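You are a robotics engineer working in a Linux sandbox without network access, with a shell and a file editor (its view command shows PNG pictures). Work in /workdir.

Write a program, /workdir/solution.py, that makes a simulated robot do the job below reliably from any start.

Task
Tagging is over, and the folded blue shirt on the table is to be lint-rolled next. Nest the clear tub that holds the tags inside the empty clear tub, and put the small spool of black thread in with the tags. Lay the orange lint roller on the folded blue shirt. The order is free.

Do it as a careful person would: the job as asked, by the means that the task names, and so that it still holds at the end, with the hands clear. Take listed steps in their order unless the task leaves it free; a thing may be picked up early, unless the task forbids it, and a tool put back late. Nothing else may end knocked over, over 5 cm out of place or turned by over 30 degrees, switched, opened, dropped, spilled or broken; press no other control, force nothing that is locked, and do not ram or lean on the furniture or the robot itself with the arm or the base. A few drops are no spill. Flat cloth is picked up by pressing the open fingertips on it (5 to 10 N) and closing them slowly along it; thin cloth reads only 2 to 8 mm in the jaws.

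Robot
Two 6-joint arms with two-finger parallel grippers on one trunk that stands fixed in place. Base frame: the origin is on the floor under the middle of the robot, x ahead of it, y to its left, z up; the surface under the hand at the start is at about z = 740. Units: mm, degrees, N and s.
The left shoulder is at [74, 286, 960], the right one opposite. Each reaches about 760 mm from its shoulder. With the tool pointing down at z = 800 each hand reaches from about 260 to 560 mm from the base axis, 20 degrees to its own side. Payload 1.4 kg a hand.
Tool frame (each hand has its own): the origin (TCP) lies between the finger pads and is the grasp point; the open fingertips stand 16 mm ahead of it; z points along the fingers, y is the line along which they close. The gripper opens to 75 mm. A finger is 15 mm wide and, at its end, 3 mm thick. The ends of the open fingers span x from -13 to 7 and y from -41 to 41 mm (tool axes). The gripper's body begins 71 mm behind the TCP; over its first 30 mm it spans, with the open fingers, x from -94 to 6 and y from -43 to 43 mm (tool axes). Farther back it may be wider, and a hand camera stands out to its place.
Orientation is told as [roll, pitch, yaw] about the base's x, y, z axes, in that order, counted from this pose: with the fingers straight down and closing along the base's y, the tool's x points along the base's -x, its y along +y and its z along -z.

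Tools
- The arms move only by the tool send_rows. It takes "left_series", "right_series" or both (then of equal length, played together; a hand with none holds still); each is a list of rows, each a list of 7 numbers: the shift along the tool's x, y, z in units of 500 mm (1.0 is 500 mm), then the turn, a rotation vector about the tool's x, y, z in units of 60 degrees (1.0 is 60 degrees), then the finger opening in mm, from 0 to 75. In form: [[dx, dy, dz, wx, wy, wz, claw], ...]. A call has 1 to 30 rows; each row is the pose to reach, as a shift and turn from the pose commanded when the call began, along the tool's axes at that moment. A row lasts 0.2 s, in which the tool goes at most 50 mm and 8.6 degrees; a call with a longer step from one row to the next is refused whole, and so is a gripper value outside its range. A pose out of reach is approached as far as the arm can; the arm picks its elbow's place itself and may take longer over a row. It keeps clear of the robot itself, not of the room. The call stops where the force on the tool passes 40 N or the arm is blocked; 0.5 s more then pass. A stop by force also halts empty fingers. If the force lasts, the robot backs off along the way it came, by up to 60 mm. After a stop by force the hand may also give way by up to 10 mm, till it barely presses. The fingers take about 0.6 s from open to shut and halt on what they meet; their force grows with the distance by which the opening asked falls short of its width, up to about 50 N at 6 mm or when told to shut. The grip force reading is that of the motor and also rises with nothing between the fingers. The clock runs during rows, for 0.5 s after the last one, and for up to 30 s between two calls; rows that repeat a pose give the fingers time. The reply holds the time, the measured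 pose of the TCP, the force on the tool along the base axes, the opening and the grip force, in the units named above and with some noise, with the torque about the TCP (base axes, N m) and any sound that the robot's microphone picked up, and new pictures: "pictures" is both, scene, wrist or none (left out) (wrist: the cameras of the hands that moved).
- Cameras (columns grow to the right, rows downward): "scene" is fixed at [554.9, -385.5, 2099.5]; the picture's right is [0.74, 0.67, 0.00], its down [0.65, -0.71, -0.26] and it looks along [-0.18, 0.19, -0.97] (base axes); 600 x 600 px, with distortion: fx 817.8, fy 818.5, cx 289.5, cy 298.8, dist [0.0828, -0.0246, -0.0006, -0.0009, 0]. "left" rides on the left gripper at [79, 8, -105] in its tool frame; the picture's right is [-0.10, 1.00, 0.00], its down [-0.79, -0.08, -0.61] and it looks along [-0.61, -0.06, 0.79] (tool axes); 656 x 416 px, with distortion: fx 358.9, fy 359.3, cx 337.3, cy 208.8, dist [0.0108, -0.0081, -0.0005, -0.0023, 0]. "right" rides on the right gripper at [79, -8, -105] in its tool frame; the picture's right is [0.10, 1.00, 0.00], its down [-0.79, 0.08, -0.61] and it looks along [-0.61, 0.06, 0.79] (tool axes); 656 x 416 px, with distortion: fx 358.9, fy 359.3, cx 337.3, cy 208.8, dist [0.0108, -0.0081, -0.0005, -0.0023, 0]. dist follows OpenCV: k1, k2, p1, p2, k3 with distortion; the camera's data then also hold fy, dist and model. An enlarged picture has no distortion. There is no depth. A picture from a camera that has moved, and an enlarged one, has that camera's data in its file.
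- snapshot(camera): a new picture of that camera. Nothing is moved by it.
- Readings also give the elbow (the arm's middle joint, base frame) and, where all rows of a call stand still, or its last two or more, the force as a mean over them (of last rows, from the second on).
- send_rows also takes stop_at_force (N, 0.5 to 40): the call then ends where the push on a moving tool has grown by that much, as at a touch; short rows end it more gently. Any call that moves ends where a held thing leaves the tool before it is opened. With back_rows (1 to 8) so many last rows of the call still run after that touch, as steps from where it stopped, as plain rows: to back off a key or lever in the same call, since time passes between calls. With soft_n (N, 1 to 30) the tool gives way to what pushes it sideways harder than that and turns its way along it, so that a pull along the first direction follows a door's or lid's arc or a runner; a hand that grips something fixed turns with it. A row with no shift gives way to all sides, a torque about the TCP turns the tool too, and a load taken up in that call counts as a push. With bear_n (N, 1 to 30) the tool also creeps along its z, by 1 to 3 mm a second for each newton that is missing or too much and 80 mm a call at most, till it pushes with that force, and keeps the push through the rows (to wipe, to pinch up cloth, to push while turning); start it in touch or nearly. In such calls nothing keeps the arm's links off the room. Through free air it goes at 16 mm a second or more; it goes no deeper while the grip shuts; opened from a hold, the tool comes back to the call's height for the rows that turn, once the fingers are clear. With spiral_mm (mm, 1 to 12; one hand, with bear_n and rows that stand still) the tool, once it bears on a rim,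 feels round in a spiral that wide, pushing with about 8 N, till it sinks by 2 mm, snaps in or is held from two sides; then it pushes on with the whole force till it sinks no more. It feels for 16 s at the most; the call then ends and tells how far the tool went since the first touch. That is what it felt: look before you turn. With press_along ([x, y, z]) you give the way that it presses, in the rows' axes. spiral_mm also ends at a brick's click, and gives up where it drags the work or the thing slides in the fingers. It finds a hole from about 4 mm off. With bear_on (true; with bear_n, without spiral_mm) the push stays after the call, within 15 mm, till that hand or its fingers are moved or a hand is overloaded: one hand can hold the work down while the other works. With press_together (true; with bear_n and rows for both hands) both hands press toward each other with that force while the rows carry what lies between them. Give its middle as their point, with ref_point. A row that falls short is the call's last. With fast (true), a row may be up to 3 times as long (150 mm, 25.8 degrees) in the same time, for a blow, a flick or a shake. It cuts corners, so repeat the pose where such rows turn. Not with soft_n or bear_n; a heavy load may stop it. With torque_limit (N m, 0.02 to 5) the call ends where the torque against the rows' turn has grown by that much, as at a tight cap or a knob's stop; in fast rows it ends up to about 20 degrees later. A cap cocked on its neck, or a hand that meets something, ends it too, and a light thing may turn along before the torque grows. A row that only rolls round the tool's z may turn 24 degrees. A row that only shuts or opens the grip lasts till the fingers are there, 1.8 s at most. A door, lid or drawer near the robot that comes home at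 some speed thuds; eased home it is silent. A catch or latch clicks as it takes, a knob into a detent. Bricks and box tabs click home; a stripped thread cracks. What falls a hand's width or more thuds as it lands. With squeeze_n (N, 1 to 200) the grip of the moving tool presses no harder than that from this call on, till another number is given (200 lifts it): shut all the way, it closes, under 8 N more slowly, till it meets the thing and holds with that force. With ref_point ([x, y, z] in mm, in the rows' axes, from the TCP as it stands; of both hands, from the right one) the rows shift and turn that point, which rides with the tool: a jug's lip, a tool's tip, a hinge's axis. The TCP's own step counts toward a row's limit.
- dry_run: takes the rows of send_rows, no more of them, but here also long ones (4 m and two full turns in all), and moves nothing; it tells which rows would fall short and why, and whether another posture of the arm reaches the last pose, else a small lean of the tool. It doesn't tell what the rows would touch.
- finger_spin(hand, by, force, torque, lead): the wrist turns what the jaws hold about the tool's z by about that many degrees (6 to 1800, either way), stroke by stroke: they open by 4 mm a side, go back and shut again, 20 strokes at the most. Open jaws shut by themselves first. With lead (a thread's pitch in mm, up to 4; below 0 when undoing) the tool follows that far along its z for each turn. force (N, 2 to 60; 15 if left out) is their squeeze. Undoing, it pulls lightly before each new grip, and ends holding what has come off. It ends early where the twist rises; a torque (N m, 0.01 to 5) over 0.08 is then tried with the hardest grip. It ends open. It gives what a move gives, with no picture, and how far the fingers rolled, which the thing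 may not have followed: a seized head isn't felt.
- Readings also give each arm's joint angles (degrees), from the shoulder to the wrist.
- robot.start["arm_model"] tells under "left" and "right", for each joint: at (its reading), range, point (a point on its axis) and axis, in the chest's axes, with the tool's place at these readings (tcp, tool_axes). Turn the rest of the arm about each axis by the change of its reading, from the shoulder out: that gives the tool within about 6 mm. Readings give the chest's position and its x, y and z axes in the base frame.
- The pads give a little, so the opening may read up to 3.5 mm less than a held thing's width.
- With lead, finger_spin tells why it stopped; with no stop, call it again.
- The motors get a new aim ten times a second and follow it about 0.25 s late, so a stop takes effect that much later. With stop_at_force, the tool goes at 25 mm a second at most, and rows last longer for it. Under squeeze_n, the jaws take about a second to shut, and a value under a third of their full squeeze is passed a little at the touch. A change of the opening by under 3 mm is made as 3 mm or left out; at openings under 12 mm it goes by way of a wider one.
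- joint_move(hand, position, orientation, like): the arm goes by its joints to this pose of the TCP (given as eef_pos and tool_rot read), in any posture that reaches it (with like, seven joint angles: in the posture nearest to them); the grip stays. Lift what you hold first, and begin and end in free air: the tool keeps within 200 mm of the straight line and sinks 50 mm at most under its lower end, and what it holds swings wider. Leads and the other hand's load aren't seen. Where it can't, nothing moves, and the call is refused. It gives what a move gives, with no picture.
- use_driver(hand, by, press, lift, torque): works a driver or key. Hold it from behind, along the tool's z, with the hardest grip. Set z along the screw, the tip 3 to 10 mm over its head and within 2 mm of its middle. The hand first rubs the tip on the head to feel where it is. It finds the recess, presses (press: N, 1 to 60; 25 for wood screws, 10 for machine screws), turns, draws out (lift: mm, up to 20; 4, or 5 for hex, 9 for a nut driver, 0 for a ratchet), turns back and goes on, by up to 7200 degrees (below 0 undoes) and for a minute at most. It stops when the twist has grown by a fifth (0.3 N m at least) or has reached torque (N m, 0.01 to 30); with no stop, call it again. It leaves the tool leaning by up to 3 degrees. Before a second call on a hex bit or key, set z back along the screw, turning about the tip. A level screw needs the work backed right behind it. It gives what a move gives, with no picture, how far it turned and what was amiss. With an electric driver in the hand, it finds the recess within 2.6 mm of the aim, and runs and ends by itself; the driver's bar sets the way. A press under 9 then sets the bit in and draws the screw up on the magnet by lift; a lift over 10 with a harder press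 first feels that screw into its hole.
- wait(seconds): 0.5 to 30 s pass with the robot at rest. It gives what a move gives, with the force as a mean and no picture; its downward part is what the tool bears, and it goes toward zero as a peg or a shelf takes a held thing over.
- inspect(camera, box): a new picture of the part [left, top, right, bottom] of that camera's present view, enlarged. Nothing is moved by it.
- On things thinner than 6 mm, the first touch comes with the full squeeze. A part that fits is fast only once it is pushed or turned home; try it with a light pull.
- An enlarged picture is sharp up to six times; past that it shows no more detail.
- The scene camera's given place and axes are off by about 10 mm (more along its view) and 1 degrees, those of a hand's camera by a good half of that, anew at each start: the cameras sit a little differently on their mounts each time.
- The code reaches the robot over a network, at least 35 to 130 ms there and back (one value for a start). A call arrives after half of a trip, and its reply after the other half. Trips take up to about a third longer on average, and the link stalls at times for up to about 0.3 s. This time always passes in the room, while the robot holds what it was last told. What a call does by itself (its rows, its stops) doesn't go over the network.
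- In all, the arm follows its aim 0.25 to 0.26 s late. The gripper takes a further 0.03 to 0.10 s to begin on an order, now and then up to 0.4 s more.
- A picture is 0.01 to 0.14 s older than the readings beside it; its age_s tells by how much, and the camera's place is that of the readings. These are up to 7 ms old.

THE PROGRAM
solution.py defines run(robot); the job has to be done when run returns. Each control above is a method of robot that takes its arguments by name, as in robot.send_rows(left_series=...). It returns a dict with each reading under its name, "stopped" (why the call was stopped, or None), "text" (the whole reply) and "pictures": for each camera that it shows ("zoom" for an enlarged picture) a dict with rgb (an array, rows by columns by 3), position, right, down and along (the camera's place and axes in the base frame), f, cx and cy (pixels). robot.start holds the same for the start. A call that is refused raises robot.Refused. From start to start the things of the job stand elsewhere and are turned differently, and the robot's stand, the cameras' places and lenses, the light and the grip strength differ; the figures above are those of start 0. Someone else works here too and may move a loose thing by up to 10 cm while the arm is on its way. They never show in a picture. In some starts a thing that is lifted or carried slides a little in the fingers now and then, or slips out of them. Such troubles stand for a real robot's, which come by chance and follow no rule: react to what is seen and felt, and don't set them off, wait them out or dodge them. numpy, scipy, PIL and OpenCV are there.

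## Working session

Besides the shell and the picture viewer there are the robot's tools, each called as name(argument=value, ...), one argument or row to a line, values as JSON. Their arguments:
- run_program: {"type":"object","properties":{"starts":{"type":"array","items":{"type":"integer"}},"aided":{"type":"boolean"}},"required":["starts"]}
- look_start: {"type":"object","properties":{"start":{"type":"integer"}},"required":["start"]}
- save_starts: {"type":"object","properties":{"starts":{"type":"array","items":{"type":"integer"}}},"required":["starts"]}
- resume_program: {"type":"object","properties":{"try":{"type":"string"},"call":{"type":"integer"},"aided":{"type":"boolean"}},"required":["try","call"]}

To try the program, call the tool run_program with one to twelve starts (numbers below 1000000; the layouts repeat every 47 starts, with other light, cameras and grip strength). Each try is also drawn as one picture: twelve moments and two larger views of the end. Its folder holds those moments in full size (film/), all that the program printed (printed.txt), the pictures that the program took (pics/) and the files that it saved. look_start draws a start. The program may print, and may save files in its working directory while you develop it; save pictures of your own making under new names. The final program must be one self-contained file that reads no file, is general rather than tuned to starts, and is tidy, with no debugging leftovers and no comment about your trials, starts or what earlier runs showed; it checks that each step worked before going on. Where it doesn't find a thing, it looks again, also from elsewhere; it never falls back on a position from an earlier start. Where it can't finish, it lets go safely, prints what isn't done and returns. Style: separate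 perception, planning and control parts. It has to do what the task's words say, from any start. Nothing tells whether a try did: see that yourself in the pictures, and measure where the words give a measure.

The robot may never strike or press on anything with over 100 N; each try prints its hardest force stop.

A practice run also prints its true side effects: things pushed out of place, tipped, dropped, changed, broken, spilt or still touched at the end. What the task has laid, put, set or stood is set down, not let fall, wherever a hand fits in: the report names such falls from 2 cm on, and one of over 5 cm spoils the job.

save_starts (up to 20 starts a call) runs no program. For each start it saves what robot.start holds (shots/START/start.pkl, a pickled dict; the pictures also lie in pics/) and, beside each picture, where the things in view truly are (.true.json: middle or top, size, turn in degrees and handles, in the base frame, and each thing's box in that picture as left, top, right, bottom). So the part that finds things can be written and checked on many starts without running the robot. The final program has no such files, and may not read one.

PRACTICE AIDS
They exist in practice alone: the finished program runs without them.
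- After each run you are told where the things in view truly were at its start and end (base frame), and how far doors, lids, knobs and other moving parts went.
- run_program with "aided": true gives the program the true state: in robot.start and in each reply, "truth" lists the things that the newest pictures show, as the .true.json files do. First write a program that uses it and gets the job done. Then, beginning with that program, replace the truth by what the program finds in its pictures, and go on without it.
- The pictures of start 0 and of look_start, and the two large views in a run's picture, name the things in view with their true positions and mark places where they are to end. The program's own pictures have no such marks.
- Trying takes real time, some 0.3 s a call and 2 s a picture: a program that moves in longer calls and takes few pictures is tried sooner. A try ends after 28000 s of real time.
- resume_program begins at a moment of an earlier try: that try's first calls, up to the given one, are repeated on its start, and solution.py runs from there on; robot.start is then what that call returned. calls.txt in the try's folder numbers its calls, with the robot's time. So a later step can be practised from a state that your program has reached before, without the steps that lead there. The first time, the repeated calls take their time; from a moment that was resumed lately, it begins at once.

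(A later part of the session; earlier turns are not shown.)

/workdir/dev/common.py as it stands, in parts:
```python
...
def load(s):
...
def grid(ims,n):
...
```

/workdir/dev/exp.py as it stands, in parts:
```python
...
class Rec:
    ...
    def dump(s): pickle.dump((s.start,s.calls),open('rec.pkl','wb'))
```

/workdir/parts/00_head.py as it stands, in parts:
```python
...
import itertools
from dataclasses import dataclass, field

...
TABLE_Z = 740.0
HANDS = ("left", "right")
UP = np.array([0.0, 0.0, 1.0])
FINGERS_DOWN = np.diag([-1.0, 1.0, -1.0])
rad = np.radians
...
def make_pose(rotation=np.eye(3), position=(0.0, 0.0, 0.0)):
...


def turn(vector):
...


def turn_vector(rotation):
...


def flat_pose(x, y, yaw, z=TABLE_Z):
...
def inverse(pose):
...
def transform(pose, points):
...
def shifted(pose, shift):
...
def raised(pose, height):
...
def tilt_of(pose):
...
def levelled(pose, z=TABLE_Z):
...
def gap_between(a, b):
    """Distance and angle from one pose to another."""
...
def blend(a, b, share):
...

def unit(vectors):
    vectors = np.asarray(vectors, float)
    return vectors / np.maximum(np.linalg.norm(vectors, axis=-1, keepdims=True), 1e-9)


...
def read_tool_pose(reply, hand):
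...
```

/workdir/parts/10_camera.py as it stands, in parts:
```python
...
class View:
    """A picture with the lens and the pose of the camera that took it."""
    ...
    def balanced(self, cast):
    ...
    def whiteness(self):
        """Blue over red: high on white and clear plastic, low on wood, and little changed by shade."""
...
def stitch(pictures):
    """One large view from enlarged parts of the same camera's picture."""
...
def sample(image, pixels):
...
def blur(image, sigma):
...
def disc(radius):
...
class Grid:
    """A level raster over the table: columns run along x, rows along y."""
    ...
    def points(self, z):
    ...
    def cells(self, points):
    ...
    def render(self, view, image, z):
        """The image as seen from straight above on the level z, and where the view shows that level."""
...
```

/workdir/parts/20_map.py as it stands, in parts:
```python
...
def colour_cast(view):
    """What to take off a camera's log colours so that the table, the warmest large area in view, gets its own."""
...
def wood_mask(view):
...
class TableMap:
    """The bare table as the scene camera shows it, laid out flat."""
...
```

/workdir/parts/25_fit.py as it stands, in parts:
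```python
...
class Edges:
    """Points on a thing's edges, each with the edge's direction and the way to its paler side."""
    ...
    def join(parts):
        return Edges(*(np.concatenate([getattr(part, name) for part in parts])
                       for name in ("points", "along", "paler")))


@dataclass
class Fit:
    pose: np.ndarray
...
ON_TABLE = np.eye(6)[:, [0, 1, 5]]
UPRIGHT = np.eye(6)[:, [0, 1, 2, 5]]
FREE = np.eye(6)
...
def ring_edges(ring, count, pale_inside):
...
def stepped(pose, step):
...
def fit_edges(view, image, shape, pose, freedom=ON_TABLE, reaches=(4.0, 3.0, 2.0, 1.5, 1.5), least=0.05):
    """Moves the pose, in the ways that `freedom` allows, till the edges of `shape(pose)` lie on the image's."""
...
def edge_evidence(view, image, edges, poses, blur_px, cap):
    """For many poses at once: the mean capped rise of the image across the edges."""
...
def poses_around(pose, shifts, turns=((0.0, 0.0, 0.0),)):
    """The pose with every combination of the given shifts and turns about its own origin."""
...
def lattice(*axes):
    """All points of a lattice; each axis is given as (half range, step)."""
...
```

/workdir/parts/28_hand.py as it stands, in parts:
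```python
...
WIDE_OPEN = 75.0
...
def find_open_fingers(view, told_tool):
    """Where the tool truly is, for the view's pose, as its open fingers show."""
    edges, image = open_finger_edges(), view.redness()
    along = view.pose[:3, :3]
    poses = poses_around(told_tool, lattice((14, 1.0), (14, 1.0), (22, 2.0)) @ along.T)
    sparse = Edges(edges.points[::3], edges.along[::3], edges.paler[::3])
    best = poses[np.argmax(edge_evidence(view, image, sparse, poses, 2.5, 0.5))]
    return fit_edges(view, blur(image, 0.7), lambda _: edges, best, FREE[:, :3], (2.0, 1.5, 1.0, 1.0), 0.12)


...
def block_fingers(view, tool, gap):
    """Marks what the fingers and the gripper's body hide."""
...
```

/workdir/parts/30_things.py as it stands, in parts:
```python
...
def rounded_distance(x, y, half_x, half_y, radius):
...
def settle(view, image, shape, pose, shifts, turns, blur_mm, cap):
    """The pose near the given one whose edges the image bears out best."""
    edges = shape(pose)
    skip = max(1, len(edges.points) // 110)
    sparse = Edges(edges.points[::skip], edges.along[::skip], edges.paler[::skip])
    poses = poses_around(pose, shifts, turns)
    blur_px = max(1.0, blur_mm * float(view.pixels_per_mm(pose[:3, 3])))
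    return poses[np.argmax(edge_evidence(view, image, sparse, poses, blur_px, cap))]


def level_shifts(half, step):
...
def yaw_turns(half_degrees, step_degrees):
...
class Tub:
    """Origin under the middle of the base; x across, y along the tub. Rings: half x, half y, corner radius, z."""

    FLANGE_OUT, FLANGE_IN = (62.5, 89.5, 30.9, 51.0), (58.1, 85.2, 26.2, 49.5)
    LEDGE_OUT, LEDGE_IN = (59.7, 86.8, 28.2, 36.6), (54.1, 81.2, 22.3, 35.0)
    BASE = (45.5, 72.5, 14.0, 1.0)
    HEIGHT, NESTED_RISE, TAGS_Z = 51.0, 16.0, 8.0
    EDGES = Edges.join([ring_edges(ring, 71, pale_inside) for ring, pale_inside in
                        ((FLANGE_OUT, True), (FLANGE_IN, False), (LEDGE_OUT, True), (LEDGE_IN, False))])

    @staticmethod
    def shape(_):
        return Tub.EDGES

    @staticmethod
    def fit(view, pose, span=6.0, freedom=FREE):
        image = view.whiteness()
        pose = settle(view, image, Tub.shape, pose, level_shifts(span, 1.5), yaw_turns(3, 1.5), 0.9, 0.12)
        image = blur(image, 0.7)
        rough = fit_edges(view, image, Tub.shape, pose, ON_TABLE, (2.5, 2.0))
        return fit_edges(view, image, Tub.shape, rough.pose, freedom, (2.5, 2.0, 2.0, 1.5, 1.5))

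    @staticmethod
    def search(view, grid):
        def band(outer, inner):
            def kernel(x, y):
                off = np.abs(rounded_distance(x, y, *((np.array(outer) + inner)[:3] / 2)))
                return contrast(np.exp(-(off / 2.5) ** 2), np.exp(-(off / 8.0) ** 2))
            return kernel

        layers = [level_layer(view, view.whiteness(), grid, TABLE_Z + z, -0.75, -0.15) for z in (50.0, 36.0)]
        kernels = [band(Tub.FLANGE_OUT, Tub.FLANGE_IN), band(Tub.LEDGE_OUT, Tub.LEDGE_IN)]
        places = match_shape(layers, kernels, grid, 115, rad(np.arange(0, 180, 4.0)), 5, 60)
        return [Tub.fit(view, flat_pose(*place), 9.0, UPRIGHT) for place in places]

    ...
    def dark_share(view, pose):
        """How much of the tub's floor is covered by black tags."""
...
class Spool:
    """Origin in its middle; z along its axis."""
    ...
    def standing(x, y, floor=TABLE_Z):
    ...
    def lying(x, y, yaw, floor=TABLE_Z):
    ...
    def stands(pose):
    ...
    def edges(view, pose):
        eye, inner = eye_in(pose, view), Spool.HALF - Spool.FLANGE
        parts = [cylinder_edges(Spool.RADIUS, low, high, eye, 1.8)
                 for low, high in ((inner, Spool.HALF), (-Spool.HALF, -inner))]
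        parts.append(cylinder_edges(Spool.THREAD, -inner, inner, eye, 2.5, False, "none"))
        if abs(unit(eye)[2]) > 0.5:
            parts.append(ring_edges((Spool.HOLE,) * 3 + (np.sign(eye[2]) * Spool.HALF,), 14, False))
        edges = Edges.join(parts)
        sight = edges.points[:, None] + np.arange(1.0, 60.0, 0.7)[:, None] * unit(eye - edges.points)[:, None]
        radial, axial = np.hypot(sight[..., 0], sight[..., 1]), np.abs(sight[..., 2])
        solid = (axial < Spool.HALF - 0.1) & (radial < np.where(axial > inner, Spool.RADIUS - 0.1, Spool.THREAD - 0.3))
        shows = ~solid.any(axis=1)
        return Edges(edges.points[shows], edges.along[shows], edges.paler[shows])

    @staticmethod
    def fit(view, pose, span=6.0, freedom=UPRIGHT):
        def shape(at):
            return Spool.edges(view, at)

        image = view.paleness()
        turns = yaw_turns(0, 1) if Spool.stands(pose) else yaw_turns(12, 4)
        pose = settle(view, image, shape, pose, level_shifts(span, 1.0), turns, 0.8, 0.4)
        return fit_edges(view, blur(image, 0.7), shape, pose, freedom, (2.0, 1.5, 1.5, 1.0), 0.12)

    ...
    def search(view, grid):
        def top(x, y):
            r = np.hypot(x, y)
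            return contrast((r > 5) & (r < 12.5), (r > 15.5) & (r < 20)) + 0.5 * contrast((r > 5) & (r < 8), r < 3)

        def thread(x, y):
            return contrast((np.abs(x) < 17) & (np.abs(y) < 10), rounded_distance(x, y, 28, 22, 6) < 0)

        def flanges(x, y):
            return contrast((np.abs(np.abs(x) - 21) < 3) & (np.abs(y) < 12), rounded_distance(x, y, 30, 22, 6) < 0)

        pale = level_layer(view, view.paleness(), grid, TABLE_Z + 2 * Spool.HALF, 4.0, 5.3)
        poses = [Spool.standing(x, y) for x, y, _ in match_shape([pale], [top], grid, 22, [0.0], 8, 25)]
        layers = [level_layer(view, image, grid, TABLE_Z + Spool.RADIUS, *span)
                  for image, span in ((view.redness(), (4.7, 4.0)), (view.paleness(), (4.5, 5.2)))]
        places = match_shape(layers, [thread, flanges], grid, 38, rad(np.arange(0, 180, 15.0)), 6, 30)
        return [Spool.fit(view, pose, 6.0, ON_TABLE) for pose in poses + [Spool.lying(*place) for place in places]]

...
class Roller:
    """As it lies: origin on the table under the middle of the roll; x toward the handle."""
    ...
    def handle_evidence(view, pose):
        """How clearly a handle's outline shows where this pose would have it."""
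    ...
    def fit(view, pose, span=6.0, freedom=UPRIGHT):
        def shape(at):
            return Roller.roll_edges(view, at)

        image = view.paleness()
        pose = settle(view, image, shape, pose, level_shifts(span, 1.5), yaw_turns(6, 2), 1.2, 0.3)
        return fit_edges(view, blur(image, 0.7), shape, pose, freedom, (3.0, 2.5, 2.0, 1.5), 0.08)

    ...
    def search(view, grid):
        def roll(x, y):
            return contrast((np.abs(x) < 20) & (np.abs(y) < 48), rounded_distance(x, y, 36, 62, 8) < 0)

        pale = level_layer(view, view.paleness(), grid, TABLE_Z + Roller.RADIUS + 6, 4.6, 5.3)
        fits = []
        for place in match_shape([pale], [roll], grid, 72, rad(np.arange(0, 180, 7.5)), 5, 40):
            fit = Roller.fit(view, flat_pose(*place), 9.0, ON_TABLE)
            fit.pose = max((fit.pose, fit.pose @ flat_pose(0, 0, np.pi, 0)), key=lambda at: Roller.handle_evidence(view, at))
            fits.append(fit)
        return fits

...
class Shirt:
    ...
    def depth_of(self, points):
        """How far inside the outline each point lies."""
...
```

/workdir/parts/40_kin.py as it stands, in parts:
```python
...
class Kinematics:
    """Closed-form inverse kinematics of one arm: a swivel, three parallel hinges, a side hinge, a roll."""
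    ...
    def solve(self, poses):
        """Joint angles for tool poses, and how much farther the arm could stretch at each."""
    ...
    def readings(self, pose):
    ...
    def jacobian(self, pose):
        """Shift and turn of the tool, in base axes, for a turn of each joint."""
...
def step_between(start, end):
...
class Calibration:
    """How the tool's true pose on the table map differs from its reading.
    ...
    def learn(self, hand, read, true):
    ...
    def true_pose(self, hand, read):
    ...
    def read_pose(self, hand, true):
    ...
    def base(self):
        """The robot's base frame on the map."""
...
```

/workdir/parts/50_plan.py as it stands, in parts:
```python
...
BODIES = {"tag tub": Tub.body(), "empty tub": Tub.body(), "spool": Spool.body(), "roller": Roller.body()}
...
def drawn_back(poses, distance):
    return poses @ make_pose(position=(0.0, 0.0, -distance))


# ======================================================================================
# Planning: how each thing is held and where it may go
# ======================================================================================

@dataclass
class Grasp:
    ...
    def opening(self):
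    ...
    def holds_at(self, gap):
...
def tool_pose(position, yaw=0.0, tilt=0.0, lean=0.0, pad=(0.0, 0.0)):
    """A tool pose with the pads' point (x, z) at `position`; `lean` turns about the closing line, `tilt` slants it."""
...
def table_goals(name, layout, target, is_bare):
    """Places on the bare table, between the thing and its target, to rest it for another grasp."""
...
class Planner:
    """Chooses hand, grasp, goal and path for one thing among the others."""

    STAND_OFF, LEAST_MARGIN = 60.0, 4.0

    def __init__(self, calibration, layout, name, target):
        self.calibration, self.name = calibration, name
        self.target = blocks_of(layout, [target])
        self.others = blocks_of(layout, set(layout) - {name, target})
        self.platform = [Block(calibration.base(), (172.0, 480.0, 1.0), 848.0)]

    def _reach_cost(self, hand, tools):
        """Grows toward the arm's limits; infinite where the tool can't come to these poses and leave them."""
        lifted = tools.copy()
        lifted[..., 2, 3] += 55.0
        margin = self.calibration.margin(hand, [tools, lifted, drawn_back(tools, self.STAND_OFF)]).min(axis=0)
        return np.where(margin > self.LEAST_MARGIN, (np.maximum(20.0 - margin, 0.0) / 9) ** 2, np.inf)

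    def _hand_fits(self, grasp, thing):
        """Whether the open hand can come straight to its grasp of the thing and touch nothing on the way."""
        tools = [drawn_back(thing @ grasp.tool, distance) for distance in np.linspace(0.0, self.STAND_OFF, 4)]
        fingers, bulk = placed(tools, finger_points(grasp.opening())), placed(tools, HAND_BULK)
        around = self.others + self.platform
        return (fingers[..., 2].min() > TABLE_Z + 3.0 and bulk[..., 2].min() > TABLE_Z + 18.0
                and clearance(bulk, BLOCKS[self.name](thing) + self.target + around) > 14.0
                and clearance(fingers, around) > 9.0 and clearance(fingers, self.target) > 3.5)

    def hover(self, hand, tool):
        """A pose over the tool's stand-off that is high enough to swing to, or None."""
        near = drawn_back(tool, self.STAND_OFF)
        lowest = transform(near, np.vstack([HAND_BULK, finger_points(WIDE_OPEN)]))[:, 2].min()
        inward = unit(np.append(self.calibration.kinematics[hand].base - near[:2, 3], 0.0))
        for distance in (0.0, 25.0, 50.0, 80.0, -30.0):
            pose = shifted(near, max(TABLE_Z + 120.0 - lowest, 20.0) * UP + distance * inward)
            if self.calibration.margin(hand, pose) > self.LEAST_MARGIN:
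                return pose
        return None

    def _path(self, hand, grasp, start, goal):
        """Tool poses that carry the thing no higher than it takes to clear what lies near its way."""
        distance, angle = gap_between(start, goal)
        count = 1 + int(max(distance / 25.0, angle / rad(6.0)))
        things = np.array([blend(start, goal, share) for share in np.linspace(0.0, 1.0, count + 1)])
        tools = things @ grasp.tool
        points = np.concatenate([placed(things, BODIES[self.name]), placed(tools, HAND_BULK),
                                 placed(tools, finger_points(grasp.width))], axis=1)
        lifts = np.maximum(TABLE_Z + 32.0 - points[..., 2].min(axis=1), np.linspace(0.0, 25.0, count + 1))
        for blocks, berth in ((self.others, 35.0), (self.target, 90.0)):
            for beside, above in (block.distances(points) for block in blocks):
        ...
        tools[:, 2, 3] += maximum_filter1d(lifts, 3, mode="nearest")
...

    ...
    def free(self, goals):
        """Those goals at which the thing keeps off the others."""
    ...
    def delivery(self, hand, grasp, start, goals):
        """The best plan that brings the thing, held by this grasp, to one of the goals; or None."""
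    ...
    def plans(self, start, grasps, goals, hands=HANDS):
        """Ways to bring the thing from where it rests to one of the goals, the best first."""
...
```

```bash
cd /workdir
python3 - <<'EOF'
p='parts/30_things.py'; s=open(p).read()
s=s.replace('''    @staticmethod
    def shape(_):
        return Tub.EDGES
''','''    NEST_EDGES = Edges.join([ring_edges(ring[:3] + (ring[3] + rise,), 71, pale_inside) for ring, rise, pale_inside in
                             ((FLANGE_OUT, NESTED_RISE, True), (FLANGE_IN, NESTED_RISE, False),
                              (FLANGE_OUT, 0.0, True), (LEDGE_IN, NESTED_RISE, False),
                              (LEDGE_OUT, 0.0, True), (LEDGE_IN, 0.0, False))])

    @staticmethod
    def shape(_):
        return Tub.EDGES

    @staticmethod
    def fit_nest(view, pose):
        """Fits two tubs, one in the other; the share is that of the upper one's rim or the lower one's ledge."""
        def shape(_):
            return Tub.NEST_EDGES

        image = view.whiteness()
        pose = settle(view, image, shape, levelled(pose), level_shifts(12, 1.5), yaw_turns(3, 1.5), 0.9, 0.12)
        fit = fit_edges(view, blur(image, 0.7), shape, pose)
        bands = [Tub.NEST_EDGES.part(band) for band in (np.s_[:142], np.s_[-142:])]
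        fit.share = min(fit_edges(view, blur(image, 0.7), lambda _: band, fit.pose, reaches=()).share for band in bands)
        return fit

    @staticmethod
    def fit_held(view, pose, tool):
        """Fits a tub that hangs in the fingers, where it may have slid and swung about the pinch."""
        image, pinch = view.whiteness(), tool @ make_pose(position=(0.0, 0.0, 10.0))
        moves = [make_pose(turn(swing), shift) for swing in rad(lattice((21, 1.5), (21, 3), (0, 1)))
                 for shift in lattice((12, 4), (0, 1), (6, 3))]
        poses = pinch @ np.array(moves) @ (inverse(pinch) @ pose)
        best = poses[np.argmax(edge_evidence(view, image, Tub.EDGES.part(np.s_[::3]), poses, 3.0, 0.12))]
        return fit_edges(view, blur(image, 0.7), Tub.shape, best, FREE)
''')
s=s.replace('''    sparse = Edges(edges.points[::skip], edges.along[::skip], edges.paler[::skip])
    poses = poses_around(pose, shifts, turns)''','''    poses = poses_around(pose, shifts, turns)''').replace("edge_evidence(view, image, sparse, poses, blur_px, cap)","edge_evidence(view, image, edges.part(np.s_[::skip]), poses, blur_px, cap)")
s=s.replace("        return Edges(edges.points[shows], edges.along[shows], edges.paler[shows])","        return edges.part(shows)")
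s=s.replace('''    def search(view, grid):
        def top(x, y):''','''    def search(view, grid, floor=TABLE_Z):
        def top(x, y):''')
s=s.replace("grid, TABLE_Z + 2 * Spool.HALF, 4.0, 5.3)","grid, floor + 2 * Spool.HALF, 4.0, 5.3)").replace("Spool.standing(x, y) for x, y, _","Spool.standing(x, y, floor) for x, y, _").replace("grid, TABLE_Z + Spool.RADIUS, *span)","grid, floor + Spool.RADIUS, *span)")
s=s.replace("        return [Spool.fit(view, pose, 6.0, ON_TABLE) for pose in poses + [Spool.lying(*place) for place in places]]","        poses += [Spool.lying(*place, floor) for place in places]\n        return [Spool.fit(view, pose, 6.0) for pose in poses]")
s=s.replace("def fit(view, pose, span=6.0, freedom=UPRIGHT):","def fit(view, pose, span):").replace("shape, pose, freedom, (2.0, 1.5, 1.5, 1.0), 0.12)","shape, pose, ON_TABLE, (2.0, 1.5, 1.5, 1.0), 0.12)").replace("shape, pose, freedom, (3.0, 2.5, 2.0, 1.5), 0.08)","shape, pose, ON_TABLE, (3.0, 2.5, 2.0, 1.5), 0.08)").replace("Roller.fit(view, flat_pose(*place), 9.0, ON_TABLE)","Roller.fit(view, flat_pose(*place), 9.0)")
s=s.replace("def fit(view, pose, span=6.0, freedom=FREE):","def fit(view, pose, span, freedom=ON_TABLE):")
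open(p,'w').write(s)
p='parts/25_fit.py'; s=open(p).read()
s=s.replace('''                       for name in ("points", "along", "paler")))
''','''                       for name in ("points", "along", "paler")))

    def part(self, index):
        return Edges(self.points[index], self.along[index], self.paler[index])
''')
open(p,'w').write(s)
p='parts/28_hand.py'; s=open(p).read()
s=s.replace('''    sparse = Edges(edges.points[::3], edges.along[::3], edges.paler[::3])
''','').replace("edge_evidence(view, image, sparse, poses","edge_evidence(view, image, edges.part(np.s_[::3]), poses")
open(p,'w').write(s)
EOF
cat > parts/35_layout.py <<'EOF'


# ======================================================================================
# Perception: the layout, a dict from each thing's name to its pose (for the shirt, its outline)
# ======================================================================================

WORK_AREA = Grid([30.0, -820.0], [980.0, 780.0], 2.0)


def grid_around(pose, half):
    return Grid(pose[:2, 3] - half, pose[:2, 3] + half, 2.0)


def best_fit(fits, least):
    return max((fit for fit in fits if fit.share > least and fit.in_view > 0.3), key=lambda fit: fit.share, default=None)


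def find_tubs(view, grid):
    found = {}
    for fit in sorted(Tub.search(view, grid), key=lambda fit: -fit.share):
        if fit.share < 0.42 or fit.in_view < 0.3 or any(gap_between(fit.pose, pose)[0] < 90 for pose in found.values()):
            continue
        single, nest = Tub.fit(view, levelled(fit.pose), 9.0), Tub.fit_nest(view, fit.pose)
        has_tags = Tub.dark_share(view, single.pose) > 0.08
        note("tub", single.pose[:2, 3], fit.pose[2, 3], fit.share, single.share, nest.share, Tub.dark_share(view, single.pose))
        if has_tags and nest.share > 0.45 and not found:
            return {"empty tub": nest.pose, "tag tub": raised(nest.pose, Tub.NESTED_RISE)}
        if single.share > 0.42:
            found.setdefault("tag tub" if has_tags else "empty tub", single.pose)
    return found


def is_inside(spool, tub):
    x, y, _ = transform(inverse(tub), spool[:3, 3])
    return rounded_distance(x, y, *Tub.FLANGE_IN[:3]) < -6.0


def find_spool(view, grid, tub):
    fits = Spool.search(view, grid)
    if tub is not None:
        inside = Spool.search(view, grid_around(tub, 120.0), tub[2, 3] + Tub.TAGS_Z)
        fits = [fit for fit in fits if not is_inside(fit.pose, tub)] + [fit for fit in inside if is_inside(fit.pose, tub)]
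    note("spool", [(fit.pose[:3, 3], Spool.stands(fit.pose), fit.share) for fit in sorted(fits, key=lambda fit: -fit.share)[:3]])
    fit = best_fit(fits, 0.58)
    return {"spool": fit.pose} if fit else {}


def find_roller(view, grid):
    fit = best_fit([fit for fit in Roller.search(view, grid) if Roller.handle_evidence(view, fit.pose) > 0.13], 0.62)
    note("roller", fit and (fit.pose[:2, 3], fit.share, Roller.handle_evidence(view, fit.pose)))
    return {"roller": fit.pose} if fit else {}


def find_things(view, grid, names, tag_tub=None):
    """Those of the named things that the view shows within the grid."""
    found = find_tubs(view, grid) if {"tag tub", "empty tub"} & set(names) else {}
    if "spool" in names:
        found.update(find_spool(view, grid, found.get("tag tub", tag_tub)))
    if "roller" in names:
        found.update(find_roller(view, grid))
    if "shirt" in names:
        found["shirt"] = Shirt.search(view, grid)
    return {name: found[name] for name in names if found.get(name) is not None}


def confirm(view, name, pose):
    """The thing's exact pose if a hand's view shows it near the given one, else None."""
    kind, least = {"spool": (Spool, 0.55), "roller": (Roller, 0.55), "tag tub": (Tub, 0.5), "empty tub": (Tub, 0.33)}[name]
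    fit = kind.fit(view, pose, 12.0)
    note("confirm", name, (inverse(pose) @ fit.pose)[:3, 3], np.degrees(gap_between(pose, fit.pose)[1]), fit.share, fit.in_view)
    if kind is not Roller:
        return fit.pose if fit.share > least and fit.in_view > 0.2 else None
    note("handle", Roller.handle_evidence(view, pose))
    if fit.share > least and fit.in_view > 0.6:
        return shifted(pose, fit.pose[:3, 3] - pose[:3, 3])
    return pose if Roller.handle_evidence(view, pose) > 0.16 else None


def tubs_are_nested(layout):
    upper, lower = layout["tag tub"], layout["empty tub"]
    return gap_between(upper, raised(lower, Tub.NESTED_RISE))[0] < 6.0 and tilt_of(upper) < rad(5)


def spool_is_with_tags(layout):
    return is_inside(layout["spool"], layout["tag tub"])


def roller_is_on_shirt(layout):
    return layout["shirt"].depth_of(transform(layout["roller"], Roller.FEET)).min() > 5.0


class SceneCamera:
    """The fixed camera. Its first survey sets the map that all poses refer to."""

    def __init__(self, robot):
        self.robot = robot
        self.view = self.cast = self.table = None

    def _picture(self):
        size = np.array(self.robot.start["pictures"]["scene"]["rgb"].shape[1::-1])
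        corners = [0.325 * size * [column, row] for row in range(3) for column in range(3)]
        boxes = [np.rint([*corner, *(corner + 0.35 * size)]).astype(int).tolist() for corner in corners]
        return stitch([self.robot.inspect(camera="scene", box=box)["pictures"]["zoom"] for box in boxes])

    def survey(self):
        view = self._picture()
        if self.view is None:
            self.cast = colour_cast(view)
            heights = [fit.pose[2, 3] for fit in Tub.search(view.balanced(self.cast), WORK_AREA) if fit.share > 0.55]
            view.pose = raised(view.pose, np.clip(TABLE_Z - np.mean(heights or [TABLE_Z]), -45.0, 45.0))
            self.table = TableMap(view)
        else:
            view.balanced(self.cast).pose = self.view.pose
        self.view = view
        return find_things(view, WORK_AREA, THINGS)

    def bare_table(self, room):
        """A test of whether points lie over bare table, with that much room round them."""
        wood, seen = WORK_AREA.render(self.view, wood_mask(self.view).astype(np.float32), TABLE_Z)
        wood = cv2.morphologyEx((seen & (wood > 0.5)).astype(np.uint8), cv2.MORPH_CLOSE, disc(2))
        bare = cv2.erode(wood, disc(room / WORK_AREA.step), borderValue=0)
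        return lambda points: bool(sample(bare, WORK_AREA.cells(points)).all())
EOF
python3 - <<'EOF'
p='/workdir/parts/00_head.py'; s=open(p).read()
s=s.replace('HANDS = ("left", "right")\n','HANDS = ("left", "right")\nTHINGS = ("tag tub", "empty tub", "spool", "roller", "shirt")\n').replace("from dataclasses import dataclass, field","from dataclasses import dataclass")
open(p,'w').write(s)
EOF
cat > parts/60_arm.py <<'EOF'


# ======================================================================================
# Control: one arm with its gripper and camera
# ======================================================================================

class Trouble(Exception):
    """A step can't go on as it was planned."""


class Arm:
    """Moves the tool to true poses on the table map, and takes located pictures."""

    FRICTION_LAG = rad([0.15, 0.65, 0.4, 0.3, 0.28, 0.3])

    def __init__(self, robot, hand, calibration):
        self.robot, self.hand, self.calibration = robot, hand, calibration
        self.kinematics = calibration.kinematics[hand]
        self.side = 1.0 if hand == "left" else -1.0
        self.reply = robot.start
        self.commanded = self.read()
        self.opening, self.parked = WIDE_OPEN, False
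        self.told_mount = inverse(View(robot.start["pictures"][hand]).read_pose) @ self.read()
        self.mount_shifts, self.cast = [], None

    def read(self):
        return read_tool_pose(self.reply, self.hand)

    def pose(self):
        return self.calibration.true_pose(self.hand, self.read())

    def gap(self):
        return self.reply[self.hand + "_finger_gap"]

    def mount(self):
        """The tool's pose in the camera's axes."""
        return shifted(self.told_mount, np.median(self.mount_shifts, axis=0) if self.mount_shifts else 0.0)

    def is_calibrated(self):
        return self.hand in self.calibration.newest

    def _swing(self, read):
        angles = Rotation.from_matrix(read[:3, :3] @ FINGERS_DOWN).as_euler("xyz", degrees=True)
        try:
            self.reply = self.robot.joint_move(hand=self.hand, position=read[:3, 3].tolist(),
                                               orientation=angles.tolist(), like=self.kinematics.readings(read))
        except self.robot.Refused as refusal:
            note("refused", read[:3, 3], str(refusal))
            return False
        self.commanded, self.parked = self.read() if self.reply["stopped"] else read, False
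        return not self.reply["stopped"]

    def _swing_to_reading(self, read):
        """Goes by the joints, through free air; where the robot finds no direct way, by way of a middle pose."""
        middle = tool_pose(np.array([330.0, self.side * 300.0, 970.0]))
        if not (self._swing(read) or (self._swing(middle) and self._swing(read))):
            raise Trouble(f"the {self.hand} arm finds no way to its next pose")

    def swing_to(self, pose):
        self._swing_to_reading(self.calibration.read_pose(self.hand, pose))

    def park(self):
        """Takes the hand to the robot's side, out of the scene camera's way."""
        if not self.parked:
            self._swing_to_reading(tool_pose(np.array([160.0, self.side * 570.0, 990.0]), self.side * rad(70)))
            self.parked = True

    def _rows(self, commands):
        steps = inverse(self.commanded) @ np.array(commands)
        rows = [[*(step[:3, 3] / 500.0), *(turn_vector(step[:3, :3]) / rad(60)), self.opening] for step in steps]
        return {self.hand + "_series": np.array(rows).tolist()}

    def _send(self, commands, **options):
        for first in range(0, len(commands), 30):
            part = commands[first:first + 30]
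            self.reply = self.robot.send_rows(**self._rows(part), **options)
            if self.reply["stopped"] or "out of reach" in self.reply["text"]:
                self.commanded = self.read()
                note(self.reply["text"][-400:])
                raise Trouble(f"the {self.hand} arm stopped: {self.reply['stopped'] or 'out of reach'}")
            self.commanded = part[-1]

    def can_follow(self, waypoints):
        reads = [self.calibration.read_pose(self.hand, pose) for pose in waypoints]
        text = self.robot.dry_run(**self._rows(reads))["text"]
        if "fall short" in text: note(text)
        return "fall short" not in text

    def follow(self, waypoints, step):
        """Goes along straight legs at `step` mm a row, leading each joint by what its friction holds it back."""
        path = [self.read()]
        for waypoint in waypoints:
            path += legs(path[-1], self.calibration.read_pose(self.hand, waypoint), step, rad(0.25 * step))
        joints = self.kinematics.solve([self.commanded] + path)[0]
        lead, commands = joints[0] - joints[1], [self.commanded]
        for pose, way in zip(path[1:], np.sign(np.diff(joints[1:], axis=0))):
            lead = way * np.clip(way * lead, self.FRICTION_LAG, 2.5 * self.FRICTION_LAG)
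            commands += legs(commands[-1], stepped(pose, self.kinematics.jacobian(pose) @ lead), 48.0, rad(8.2))
        self._send(commands[1:] + commands[-1:])

    def move_to(self, pose, step, within):
        """Goes straight to the pose and corrects what is left over."""
        for _ in range(3):
            self.follow([pose], step)
            distance, angle = gap_between(self.pose(), pose)
            note("  move", step_between(pose, self.pose())[:3], np.degrees(angle))
            if distance < within and angle < rad(0.6 * within):
                break

    def set_fingers(self, opening, **options):
        self.opening = opening
        self._send([self.commanded], **options)

    def locate(self, view, reply, table, hidden):
        """Finds the true pose of a view that was taken at the readings of `reply`, and learns from it."""
        read, gap = read_tool_pose(reply, self.hand), reply[self.hand + "_finger_gap"]
        if gap > WIDE_OPEN - 0.5 and len(self.mount_shifts) < 5:
            fit = find_open_fingers(view, view.pose @ self.told_mount)
            if fit.share > 0.75:
                self.mount_shifts.append((inverse(view.pose) @ fit.pose)[:3, 3] - self.told_mount[:3, 3])
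        view.pose = guess = self.calibration.true_pose(self.hand, read) @ inverse(self.mount())
        block_fingers(view, view.pose @ self.mount(), gap)
        cast = colour_cast(view) if self.cast is None else self.cast
        if table.locate(view.balanced(cast), self.is_calibrated(), hidden) and self.mount_shifts:
            self.calibration.learn(self.hand, read, view.pose @ self.mount())
            self.cast = cast
        note("look", self.hand, getattr(view, "agreement", None), step_between(guess @ self.mount(), view.pose @ self.mount())[:3], np.degrees(gap_between(guess, view.pose)[1]), len(self.mount_shifts), view=view)
        return view

    def look(self, table, hidden):
        """A located picture from the hand; `hidden` holds the points of the bodies that cover the table."""
        return self.locate(View(self.robot.snapshot(camera=self.hand)["pictures"][self.hand]), self.reply, table, hidden)
EOF
python3 - <<'EOF'
p='/workdir/parts/00_head.py'; s=open(p).read()
s=s.replace('''def unit(vectors):''','''def legs(start, end, longest, widest):
    """Poses after `start` up to `end`, in even steps of at most that length and turn."""
    distance, angle = gap_between(start, end)
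    count = int(np.ceil(max(distance / longest, angle / widest, 1e-3)))
    return [blend(start, end, (k + 1) / count) for k in range(count)]


def unit(vectors):''')
open(p,'w').write(s)
p='/workdir/parts/50_plan.py'; s=open(p).read()
s=s.replace('''        distance, angle = gap_between(start, goal)
        count = 1 + int(max(distance / 25.0, angle / rad(6.0)))
        things = np.array([blend(start, goal, share) for share in np.linspace(0.0, 1.0, count + 1)])
''','''        things = np.array([start] + legs(start, goal, 22.0, rad(6.0)))
''').replace("np.linspace(0.0, 25.0, count + 1)","np.linspace(0.0, 25.0, len(things))")
open(p,'w').write(s)
EOF
cat > parts/70_job.py <<'EOF'


# ======================================================================================
# Control: moving one thing
# ======================================================================================

@dataclass(frozen=True)
class Step:
    words: str
    thing: str
    target: str
    squeeze: float
    grasps: object      # from the thing's pose to the ways to hold it
    goals: object       # from the layout to the poses it may end in, each with a cost
    test: object        # from the layout to whether the step is done

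    def can_be_judged(self, layout):
        return self.thing in layout and self.target in layout

    def is_done(self, layout):
        return self.can_be_judged(layout) and self.test(layout)


STEPS = (Step("put the spool in with the tags", "spool", "tag tub", 20.0, spool_grasps, spool_goals, spool_is_with_tags),
         Step("nest the tag tub in the empty tub", "tag tub", "empty tub", 25.0, tub_grasps, tub_goals, tubs_are_nested),
         Step("lay the lint roller on the shirt", "roller", "shirt", 200.0, roller_grasps, roller_goals, roller_is_on_shirt))


class Move:
    """One try at a step: fetch the thing, carry it, set it down, and leave the hand empty and parked."""

    def __init__(self, job, step):
        self.job, self.step, self.layout = job, step, job.layout
        self.arm = self.plan = None
        self.relay = self.holding = self.low = False

    def _planner(self):
        return Planner(self.job.calibration, self.layout, self.step.thing, None if self.relay else self.step.target)

    def _table_goals(self):
        target = self.layout[self.step.target]
        middle = target.middle() if isinstance(target, Shirt) else target[:2, 3]
        return table_goals(self.step.thing, self.layout, middle, self.job.scene.bare_table(14.0))

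    def _plans(self):
        """Direct plans first; then plans that rest the thing where a direct plan exists."""
        start, self.relay = self.layout[self.step.thing], False
        direct, grasps = self._planner(), self.step.grasps(start)
        goals = direct.free(self.step.goals(self.layout))
        yield from direct.plans(start, grasps, goals)
        self.relay = True
        relay = self._planner()
        for plan in itertools.islice(relay.plans(start, grasps, relay.free(self._table_goals())), 30):
            if next(direct.plans(plan.goal, grasps, goals), None):
                yield plan

    def _look(self):
        poses = {name: pose for name, pose in self.layout.items() if name in BODIES}
        return self.arm.look(self.job.scene.table, [transform(pose, BODIES[name]) for name, pose in poses.items()])

    def _is_in_place(self, view, name):
        """Whether the view shows the thing where the layout has it; if it lies elsewhere, the layout is mended."""
        before = self.layout[name]
        pose = confirm(view, name, before)
        if pose is None:
            pose = find_things(view, grid_around(before, 260.0), [name], self.layout.get("tag tub")).get(name)
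            if pose is not None and gap_between(pose, before)[0] < 140.0:
                self.layout[name] = pose
                return False
            if not self.job.doubt_is_settled(name):
                raise Trouble(f"the {name} isn't seen where it was")
            return True
        self.layout[name] = pose
        return True

    def _tool(self):
        return self.layout[self.step.thing] @ self.plan.grasp.tool

    def _hover(self):
        """Takes a hand over the thing, with the first plan that the robot can follow all the way."""
        for self.plan in itertools.islice(self._plans(), 8):
            note("plan", self.step.thing, self.plan.hand, self.relay, self.plan.cost, self.plan.grasp.width, "tilt", np.degrees(np.arccos(min(1, -self._tool()[2, 2]))), self._tool()[:3, 3], self.plan.goal[:3, 3], [pose[2, 3].round() for pose in self.plan.path[::3]])
            if self.arm is not self.job.arms[self.plan.hand]:
                self.leave()
                self.arm = self.job.arms[self.plan.hand]
            start, end = self._tool(), self.plan.goal @ self.plan.grasp.tool
            self.arm.swing_to(self._planner().hover(self.plan.hand, start))
            path = self.plan.path[::1 + len(self.plan.path) // 20] + self.plan.path[-1:]
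            if self.arm.can_follow([stand_off(start), start, *path, end, stand_off(end)]):
                return
        raise Trouble(f"no arm has a way to move the {self.step.thing}")

    def _approach(self):
        """Brings the open hand just before the thing, planning anew whenever that has been moved."""
        for _ in range(4):
            self._rise()
            self._hover()
            if self._is_in_place(self._look(), self.step.thing):
                self.low = True
                self.arm.follow([stand_off(self._tool())], 25.0)
                if self._is_in_place(self._look(), self.step.thing):
                    return
        raise Trouble(f"the {self.step.thing} doesn't stay in place")

    def _check_grip(self):
        note("gap", self.arm.gap(), self.arm.reply[self.arm.hand + "_ft_force"])
        if not self.plan.grasp.holds_at(self.arm.gap()):
            raise Trouble(f"the {self.step.thing} isn't in the fingers")

    def _take(self):
        self.arm.set_fingers(self.plan.grasp.opening())
        self.arm.move_to(drawn_back(self._tool(), 25.0), 18.0, 4.0)
        self.arm.move_to(self._tool(), 12.0, 2.0)
        self.arm.set_fingers(0.0, squeeze_n=self.step.squeeze)
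        self._check_grip()
        self.holding = True
        self.arm.follow([raised(self._tool(), 32.0)], 12.0)
        self._check_grip()

    def _look_at_load(self):
        """A view from the laden hand. A tub is large enough for its slant in the fingers to matter, so it is measured."""
        name, grasp = self.step.thing, self.plan.grasp
        self.layout[name] = self.arm.pose() @ inverse(grasp.tool)
        view = self._look()
        if name == "tag tub":
            fit = Tub.fit_held(view, self.arm.pose() @ inverse(grasp.tool), self.arm.pose())
            change = inverse(grasp.tool) @ inverse(fit.pose) @ self.arm.pose()
            note("held", change[:3, 3], np.degrees(turn_vector(change[:3, :3])), fit.share, fit.in_view)
            if fit.share > 0.5:
                self.plan.grasp = Grasp(inverse(fit.pose) @ self.arm.pose(), grasp.width)
        self.layout[name] = self.arm.pose() @ inverse(self.plan.grasp.tool)
        return view

    def _deliver(self, goals):
        """Carries the thing to above the best of the goals."""
        planner, grasp = self._planner(), self.plan.grasp
        plan = planner.delivery(self.arm.hand, grasp, self.arm.pose() @ inverse(grasp.tool), planner.free(goals))
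        if plan is None:
            raise Trouble(f"the arm has no way on with the {self.step.thing}")
        self.plan = plan
        self.arm.follow(plan.path, 26.0)
        self._check_grip()

    def _carry(self):
        """Brings the thing over its goal, and follows a tub that has been moved meanwhile."""
        self._look_at_load()
        if self.relay or self.step.target == "shirt":
            return self._deliver([(self.plan.goal, 0.0)] if self.relay else self.step.goals(self.layout))
        for _ in range(3):
            self._deliver(self.step.goals(self.layout))
            goal_in_target = inverse(self.layout[self.step.target]) @ self.plan.goal
            if self._is_in_place(self._look_at_load(), self.step.target):
                self.plan.goal = self.layout[self.step.target] @ goal_in_target
                return None
        raise Trouble(f"the {self.step.target} doesn't stay in place")

    def _set_down(self, goal):
        tool = goal @ self.plan.grasp.tool
        height = self.arm.pose()[2, 3] - tool[2, 3]
        self.arm.move_to(raised(tool, min(height, 42.0)), 16.0, 2.5)
        self.arm.follow([raised(tool, -2.0)], 9.0)
        note("down", step_between(tool, self.arm.pose())[:3], self.arm.gap(), self.arm.reply[self.arm.hand + "_ft_force"])
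        self.holding = False
        self.layout[self.step.thing] = goal
        self.arm.set_fingers(self.plan.grasp.opening())

    def _rise(self):
        """Draws the hand back along its fingers and up into free air."""
        if self.low:
            tool = self.arm.pose()
            self.arm.follow([stand_off(tool)], 16.0)
            hover = self._planner().hover(self.arm.hand, tool)
            self.arm.opening = WIDE_OPEN
            self.arm.follow([raised(stand_off(tool), 20.0) if hover is None else hover], 30.0)
            self.low = False

    def _put_aside(self, start):
        """Sets down what the hand still holds: where it came from, or else on bare table."""
        self.relay = True
        self._deliver([(start, 0.0)] + [(pose, cost + 5.0) for pose, cost in self._table_goals()])
        self._set_down(self.plan.goal)

    def _lower_in_place(self):
        held = transform(self.arm.pose() @ inverse(self.plan.grasp.tool), BODIES[self.step.thing])
        self.arm.lower(held[:, 2].min() - TABLE_Z)

    def leave(self):
        if self.arm is not None:
            for action in (self._rise, self.arm.park):
                attempt(action)

    def _let_go(self, start):
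        if self.holding and self.plan.grasp.holds_at(self.arm.gap()) and not attempt(self._put_aside, start):
            if self.plan.grasp.holds_at(self.arm.gap()):
                attempt(self._lower_in_place)
        if self.low and self.arm.opening == 0.0:
            attempt(self.arm.set_fingers, max(self.plan.grasp.opening(), min(self.arm.gap() + 15.0, WIDE_OPEN)))

    def run(self):
        start = None
        try:
            self._approach()
            start = self.layout[self.step.thing]
            self._take()
            self._carry()
            self._set_down(self.plan.goal)
        finally:
            self._let_go(start)
            self.leave()


def attempt(action, *arguments):
    """Runs the action; tells whether it went through without trouble."""
    try:
        action(*arguments)
    except Trouble as trouble:
        print(f"Trouble: {trouble}.")
        return False
    return True


# ======================================================================================
# Control: the job
# ======================================================================================

class Job:
    """Surveys the table, makes a move that is still needed, and surveys again till all is seen to be done."""

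    TRIES = 6

    def __init__(self, robot):
        self.robot = robot
        self.calibration = Calibration({hand: Kinematics(robot.start, hand) for hand in HANDS})
        self.arms = {hand: Arm(robot, hand, self.calibration) for hand in HANDS}
        self.scene = SceneCamera(robot)
        self.layout, self.doubted = {}, {}

    def doubt_is_settled(self, name):
        """Whether a hand failed to see the thing here before, and a survey has shown it here again since."""
        before, self.doubted[name] = self.doubted.get(name), self.layout[name]
        return before is not None and gap_between(before, self.layout[name])[0] < 8.0

    def _views_from_above(self, arm):
        """Located views from poses that together cover the arm's side of the table."""
        for bearing, distance in itertools.product(rad([-10, -45, 25]), (260.0, 400.0)):
            yaw = arm.side * bearing
            position = np.append(arm.kinematics.base + distance * np.array([np.cos(yaw), np.sin(yaw)]), 930.0)
            if attempt(arm.swing_to, self.calibration.base() @ tool_pose(position, yaw)):
                yield arm.look(self.scene.table, [])

    def _calibrate(self, arm):
        arm.locate(View(self.robot.start["pictures"][arm.hand]), self.robot.start, self.scene.table, [])
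        views = self._views_from_above(arm)
        while not arm.is_calibrated() and next(views, None):
            pass
        attempt(arm.park)

    def _missing(self):
        return [name for name in THINGS if name not in self.layout]

    def _search_with(self, arm):
        views = self._views_from_above(arm)
        while self._missing() and (view := next(views, None)):
            area = grid_around(shifted(view.pose, 180.0 * unit(view.pose[:3, 2] * [1, 1, 0])), 300.0)
            self.layout.update(find_things(view, area, self._missing(), self.layout.get("tag tub")))
        attempt(arm.park)

    def survey(self):
        """Finds the things anew: with the scene camera, twice if need be, and then with the hands' cameras."""
        for arm in self.arms.values():
            attempt(arm.park)
        self.layout = self.scene.survey()
        if self._missing():
            self.layout = {**self.layout, **self.scene.survey()}
        for arm in self.arms.values():
            if not arm.is_calibrated():
                self._calibrate(arm)
        for hand in reversed(HANDS):
            self._search_with(self.arms[hand])
        note("layout", {name: (pose.middle(), pose.whole) if name == "shirt" else (inverse(self.calibration.base()) @ pose)[:3, 3] for name, pose in self.layout.items()}, [step.is_done(self.layout) for step in STEPS], view=self.scene.view, layout=self.layout)

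    def undone(self):
        return [step for step in STEPS if not step.is_done(self.layout)]

    def run(self):
        tries = dict.fromkeys(STEPS, 0)
        while True:
            self.survey()
            steps = [step for step in self.undone() if step.can_be_judged(self.layout) and tries[step] < self.TRIES]
            if not steps:
                return
            step = min(steps, key=lambda step: tries[step] // 3)
            tries[step] += 1
            attempt(Move(self, step).run)


def run(robot):
    job = Job(robot)
    try:
        job.run()
    except robot.Refused as refusal:
        print(f"The robot refused a call: {refusal}")
    for step in job.undone():
        print(f"Not done, or not seen to be done: {step.words}.")
    if not job.undone():
        print("The job is done.")
EOF
python3 - <<'EOF'
p='/workdir/parts/50_plan.py'; s=open(p).read()
s=s.replace('''    return poses @ make_pose(position=(0.0, 0.0, -distance))
''','''    return poses @ make_pose(position=(0.0, 0.0, -distance))


def stand_off(tools):
    """Where the hand takes its last look before a grasp, and where it goes back to after letting go."""
    return drawn_back(tools, 60.0)
''').replace("STAND_OFF, LEAST_MARGIN = 60.0, 4.0","LEAST_MARGIN = 4.0").replace("drawn_back(tools, self.STAND_OFF)","stand_off(tools)").replace("near = drawn_back(tool, self.STAND_OFF)","near = stand_off(tool)")
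s=s.replace("        tools = [drawn_back(thing @ grasp.tool, distance) for distance in np.linspace(0.0, self.STAND_OFF, 4)]\n","        tool = thing @ grasp.tool\n        tools = np.linspace(tool, stand_off(tool), 4)\n")
open(p,'w').write(s)
p='/workdir/parts/60_arm.py'; s=open(p).read()
s=s.replace('''    def set_fingers(self''','''    def lower(self, depth):
        """Goes straight down by that much, or till the hand or its load touches something."""
        self._send(legs(self.commanded, raised(self.commanded, -depth), 5.0, 1.0), stop_at_force=12.0)

    def set_fingers(self''')
open(p,'w').write(s)
EOF
cat > dev/tail.py <<'EOF'


# ---- development only ----
import pickle as _pickle, time as _time, traceback as _traceback
_LOG = []; _ROBOT = [None]
def _fmt(x):
    if isinstance(x, (float, np.floating)): return '%.2f' % x if abs(x) < 3 else '%.1f' % x
    if isinstance(x, np.ndarray): return '[' + ' '.join('%.1f' % v for v in x.ravel()) + ']'
    if isinstance(x, (list, tuple)): return '(' + ' '.join(_fmt(v) for v in x) + ')'
    if isinstance(x, dict): return '{' + ', '.join(f'{k}: {_fmt(v)}' for k, v in x.items()) + '}'
    return str(x)
def note(*a, view=None, layout=None):
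    n = len(_ROBOT[0].calls) if _ROBOT[0] else 0
    print(f'@{n}', *[_fmt(x) for x in a])
    if view is not None and _ROBOT[0]:
        _LOG.append(dict(n=n, kind=a[0], rgb=cv2.imencode('.png', view.rgb)[1], pose=view.pose, focal=view.focal, centre=view.centre, dist=view.dist,
                         blocked=cv2.imencode('.png', view.blocked)[1], cast=np.median(np.log(view.rgb[::16, ::16] + 8.0) - view.log_rgb[::16, ::16], axis=(0, 1)),
                         layout=layout and {k: getattr(v, 'outline', v) for k, v in layout.items()}))
class _Rec:
    def __init__(s, r): s.r = r; s.start = r.start; s.Refused = r.Refused; s.calls = []
    def __getattr__(s, n):
        def f(**k):
            out = getattr(s.r, n)(**k)
            s.calls.append((n, k, {key: v for key, v in out.items() if key != 'pictures'})); return out
        return f
_run = run
def run(robot):
    _ROBOT[0] = rec = _Rec(robot); t = _time.time()
    try: _run(rec)
    except Exception: print(_traceback.format_exc())
    finally:
        print('real %.0f s' % (_time.time() - t)); _pickle.dump((rec.start, rec.calls, _LOG), open('rec.pkl', 'wb'))
EOF
cat > build.sh <<'EOF'
#!/bin/sh
# dev build: parts + recorder; "final" strips the note() lines
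cd /workdir
if [ "$1" = final ]; then cat parts/*.py | grep -vE '^\s*(if [^:]*: )?note\(|# dev$' > solution.py; else cat parts/*.py dev/tail.py > solution.py; fi
python3 -m py_compile solution.py && wc -l solution.py
EOF
chmod +x build.sh; cat > dev/lib.py <<'EOF'
import glob
for _f in sorted(glob.glob('/workdir/parts/*.py'))+['/workdir/dev/tail.py']:
    exec(compile(open(_f).read(),_f,'exec'))
EOF
./build.sh && cat > dev/t18.py <<'EOF'
import sys,time; sys.path.insert(0,'/workdir/dev')
from common import *
from lib import *
class Fake:
    Refused=KeyError
    def __init__(s,D): s.start=D['start']; s.t=itertools.cycle([e['pic'] for e in D['log'] if e['kind']=='tile'])
    def inspect(s,**k): return {'pictures':{'zoom':next(s.t)}}
for s in (0,3,7,9,12):
    D=pickle.load(open(f'/workdir/dev/d{s}.pkl','rb')); r=Fake(D); j=Job(r); t=time.time(); L=j.scene.survey(); print(s,list(L),time.time()-t)
    for a in j.arms.values(): a.locate(View(r.start['pictures'][a.hand]),r.start,j.scene.table,[])
    print([(inverse(j.calibration.base())@L[n])[:2,3].round() for n in ('tag tub','spool')],D['T']['tag tub']['centre'],D['T']['thread spool']['centre'])
EOF
python3 dev/t18.py
```

```text
1975 solution.py
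@0 tub [382.7 -116.9] 740.7 0.87 0.87 0.25 0.34
@0 tub [426.8 157.5] 737.4 0.70 0.63 0.17 0.00
@0 spool (([334.0 -378.2 761.3] True 0.90) ([424.1 -127.2 762.0] False 0.49) ([335.8 -126.1 769.3] True 0.48))
@0 roller ([596.2 -229.6] 0.94 0.29)
0 ['tag tub', 'empty tub', 'spool', 'roller', 'shirt'] 12.216756105422974
@0 look left (0.78 0.78) [13.0 -29.9 -0.2] 3.4 1
@0 look right (0.79 0.73) [-1.1 -2.6 1.0] 1.12 1
[array([371., -81.]), array([ 318., -342.])] [369.0, -82.0, 765.0] [317.0, -341.0, 761.0]
@0 tub [173.0 469.5] 740.2 0.77 0.76 0.24 0.00
@0 tub [357.5 191.5] 739.8 0.60 0.60 0.15 0.35
@0 spool (([461.5 65.2 761.3] True 0.98) ([390.0 156.5 769.3] True 0.53) ([422.8 162.4 762.0] False 0.43))
@0 roller ([542.2 391.8] 0.99 0.28)
3 ['tag tub', 'empty tub', 'spool', 'roller', 'shirt'] 11.699537992477417
@0 look left (0.73 0.72) [-1.1 -6.0 4.4] 1.57 1
@0 look right (0.00 0.00) [0.0 0.0 0.0] 0.00 1
[array([355., 193.]), array([460.,  66.])] [360.0, 197.0, 765.0] [467.0, 74.0, 761.0]
@0 tub [419.1 91.5] 741.7 0.86 0.84 0.04 0.00
@0 tub [433.6 -122.0] 738.3 0.80 0.81 0.29 0.33
@0 spool (([318.7 -362.9 761.3] True 0.98) ([381.1 -105.8 769.3] True 0.45) ([396.6 -83.8 762.0] False 0.37))
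@0 roller ([680.9 -195.3] 0.91 0.28)
7 ['tag tub', 'empty tub', 'spool', 'roller', 'shirt'] 11.222337245941162
@0 look left (0.73 0.71) [5.8 2.7 0.9] 5.1 1
@0 look right (0.78 0.79) [8.5 7.4 4.1] 3.9 1
[array([ 436., -125.]), array([ 319., -365.])] [426.0, -126.0, 765.0] [311.0, -366.0, 761.0]
@0 tub [540.0 141.4] 739.3 0.82 0.82 0.21 0.00
@0 tub [394.2 -92.8] 740.8 0.74 0.74 0.11 0.33
@0 spool (([333.2 -196.7 761.3] True 0.97) ([344.9 -99.1 769.3] True 0.46) ([420.2 -122.4 769.3] True 0.44))
@0 roller ([597.5 -257.5] 0.88 0.27)
9 ['tag tub', 'empty tub', 'spool', 'roller', 'shirt'] 11.27117657661438
@0 look left (0.90 0.89) [3.6 -15.2 1.5] 3.1 1
@0 look right (0.63 0.59) [-18.0 -2.8 2.4] 2.30 1
[array([394., -81.]), array([ 335., -186.])] [398.0, -80.0, 765.0] [339.0, -184.0, 761.0]
@0 tub [317.5 -135.8] 741.1 0.91 0.93 0.21 0.29
@0 tub [475.0 138.1] 738.9 0.85 0.85 0.25 0.00
@0 spool (([325.8 -292.0 761.3] True 0.89) ([278.4 -144.3 769.3] True 0.39) ([380.8 -128.0 762.0] False 0.39))
@0 roller ([639.1 -180.7] 0.94 0.30)
12 ['tag tub', 'empty tub', 'spool', 'roller', 'shirt'] 11.673588752746582
@0 look left (0.81 0.81) [11.3 2.0 1.2] 3.9 1
@0 look right (0.80 0.79) [-10.8 -4.3 4.4] 3.3 1
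[array([ 301., -128.]), array([ 311., -285.])] [309.0, -130.0, 765.0] [318.0, -285.0, 761.0]
```

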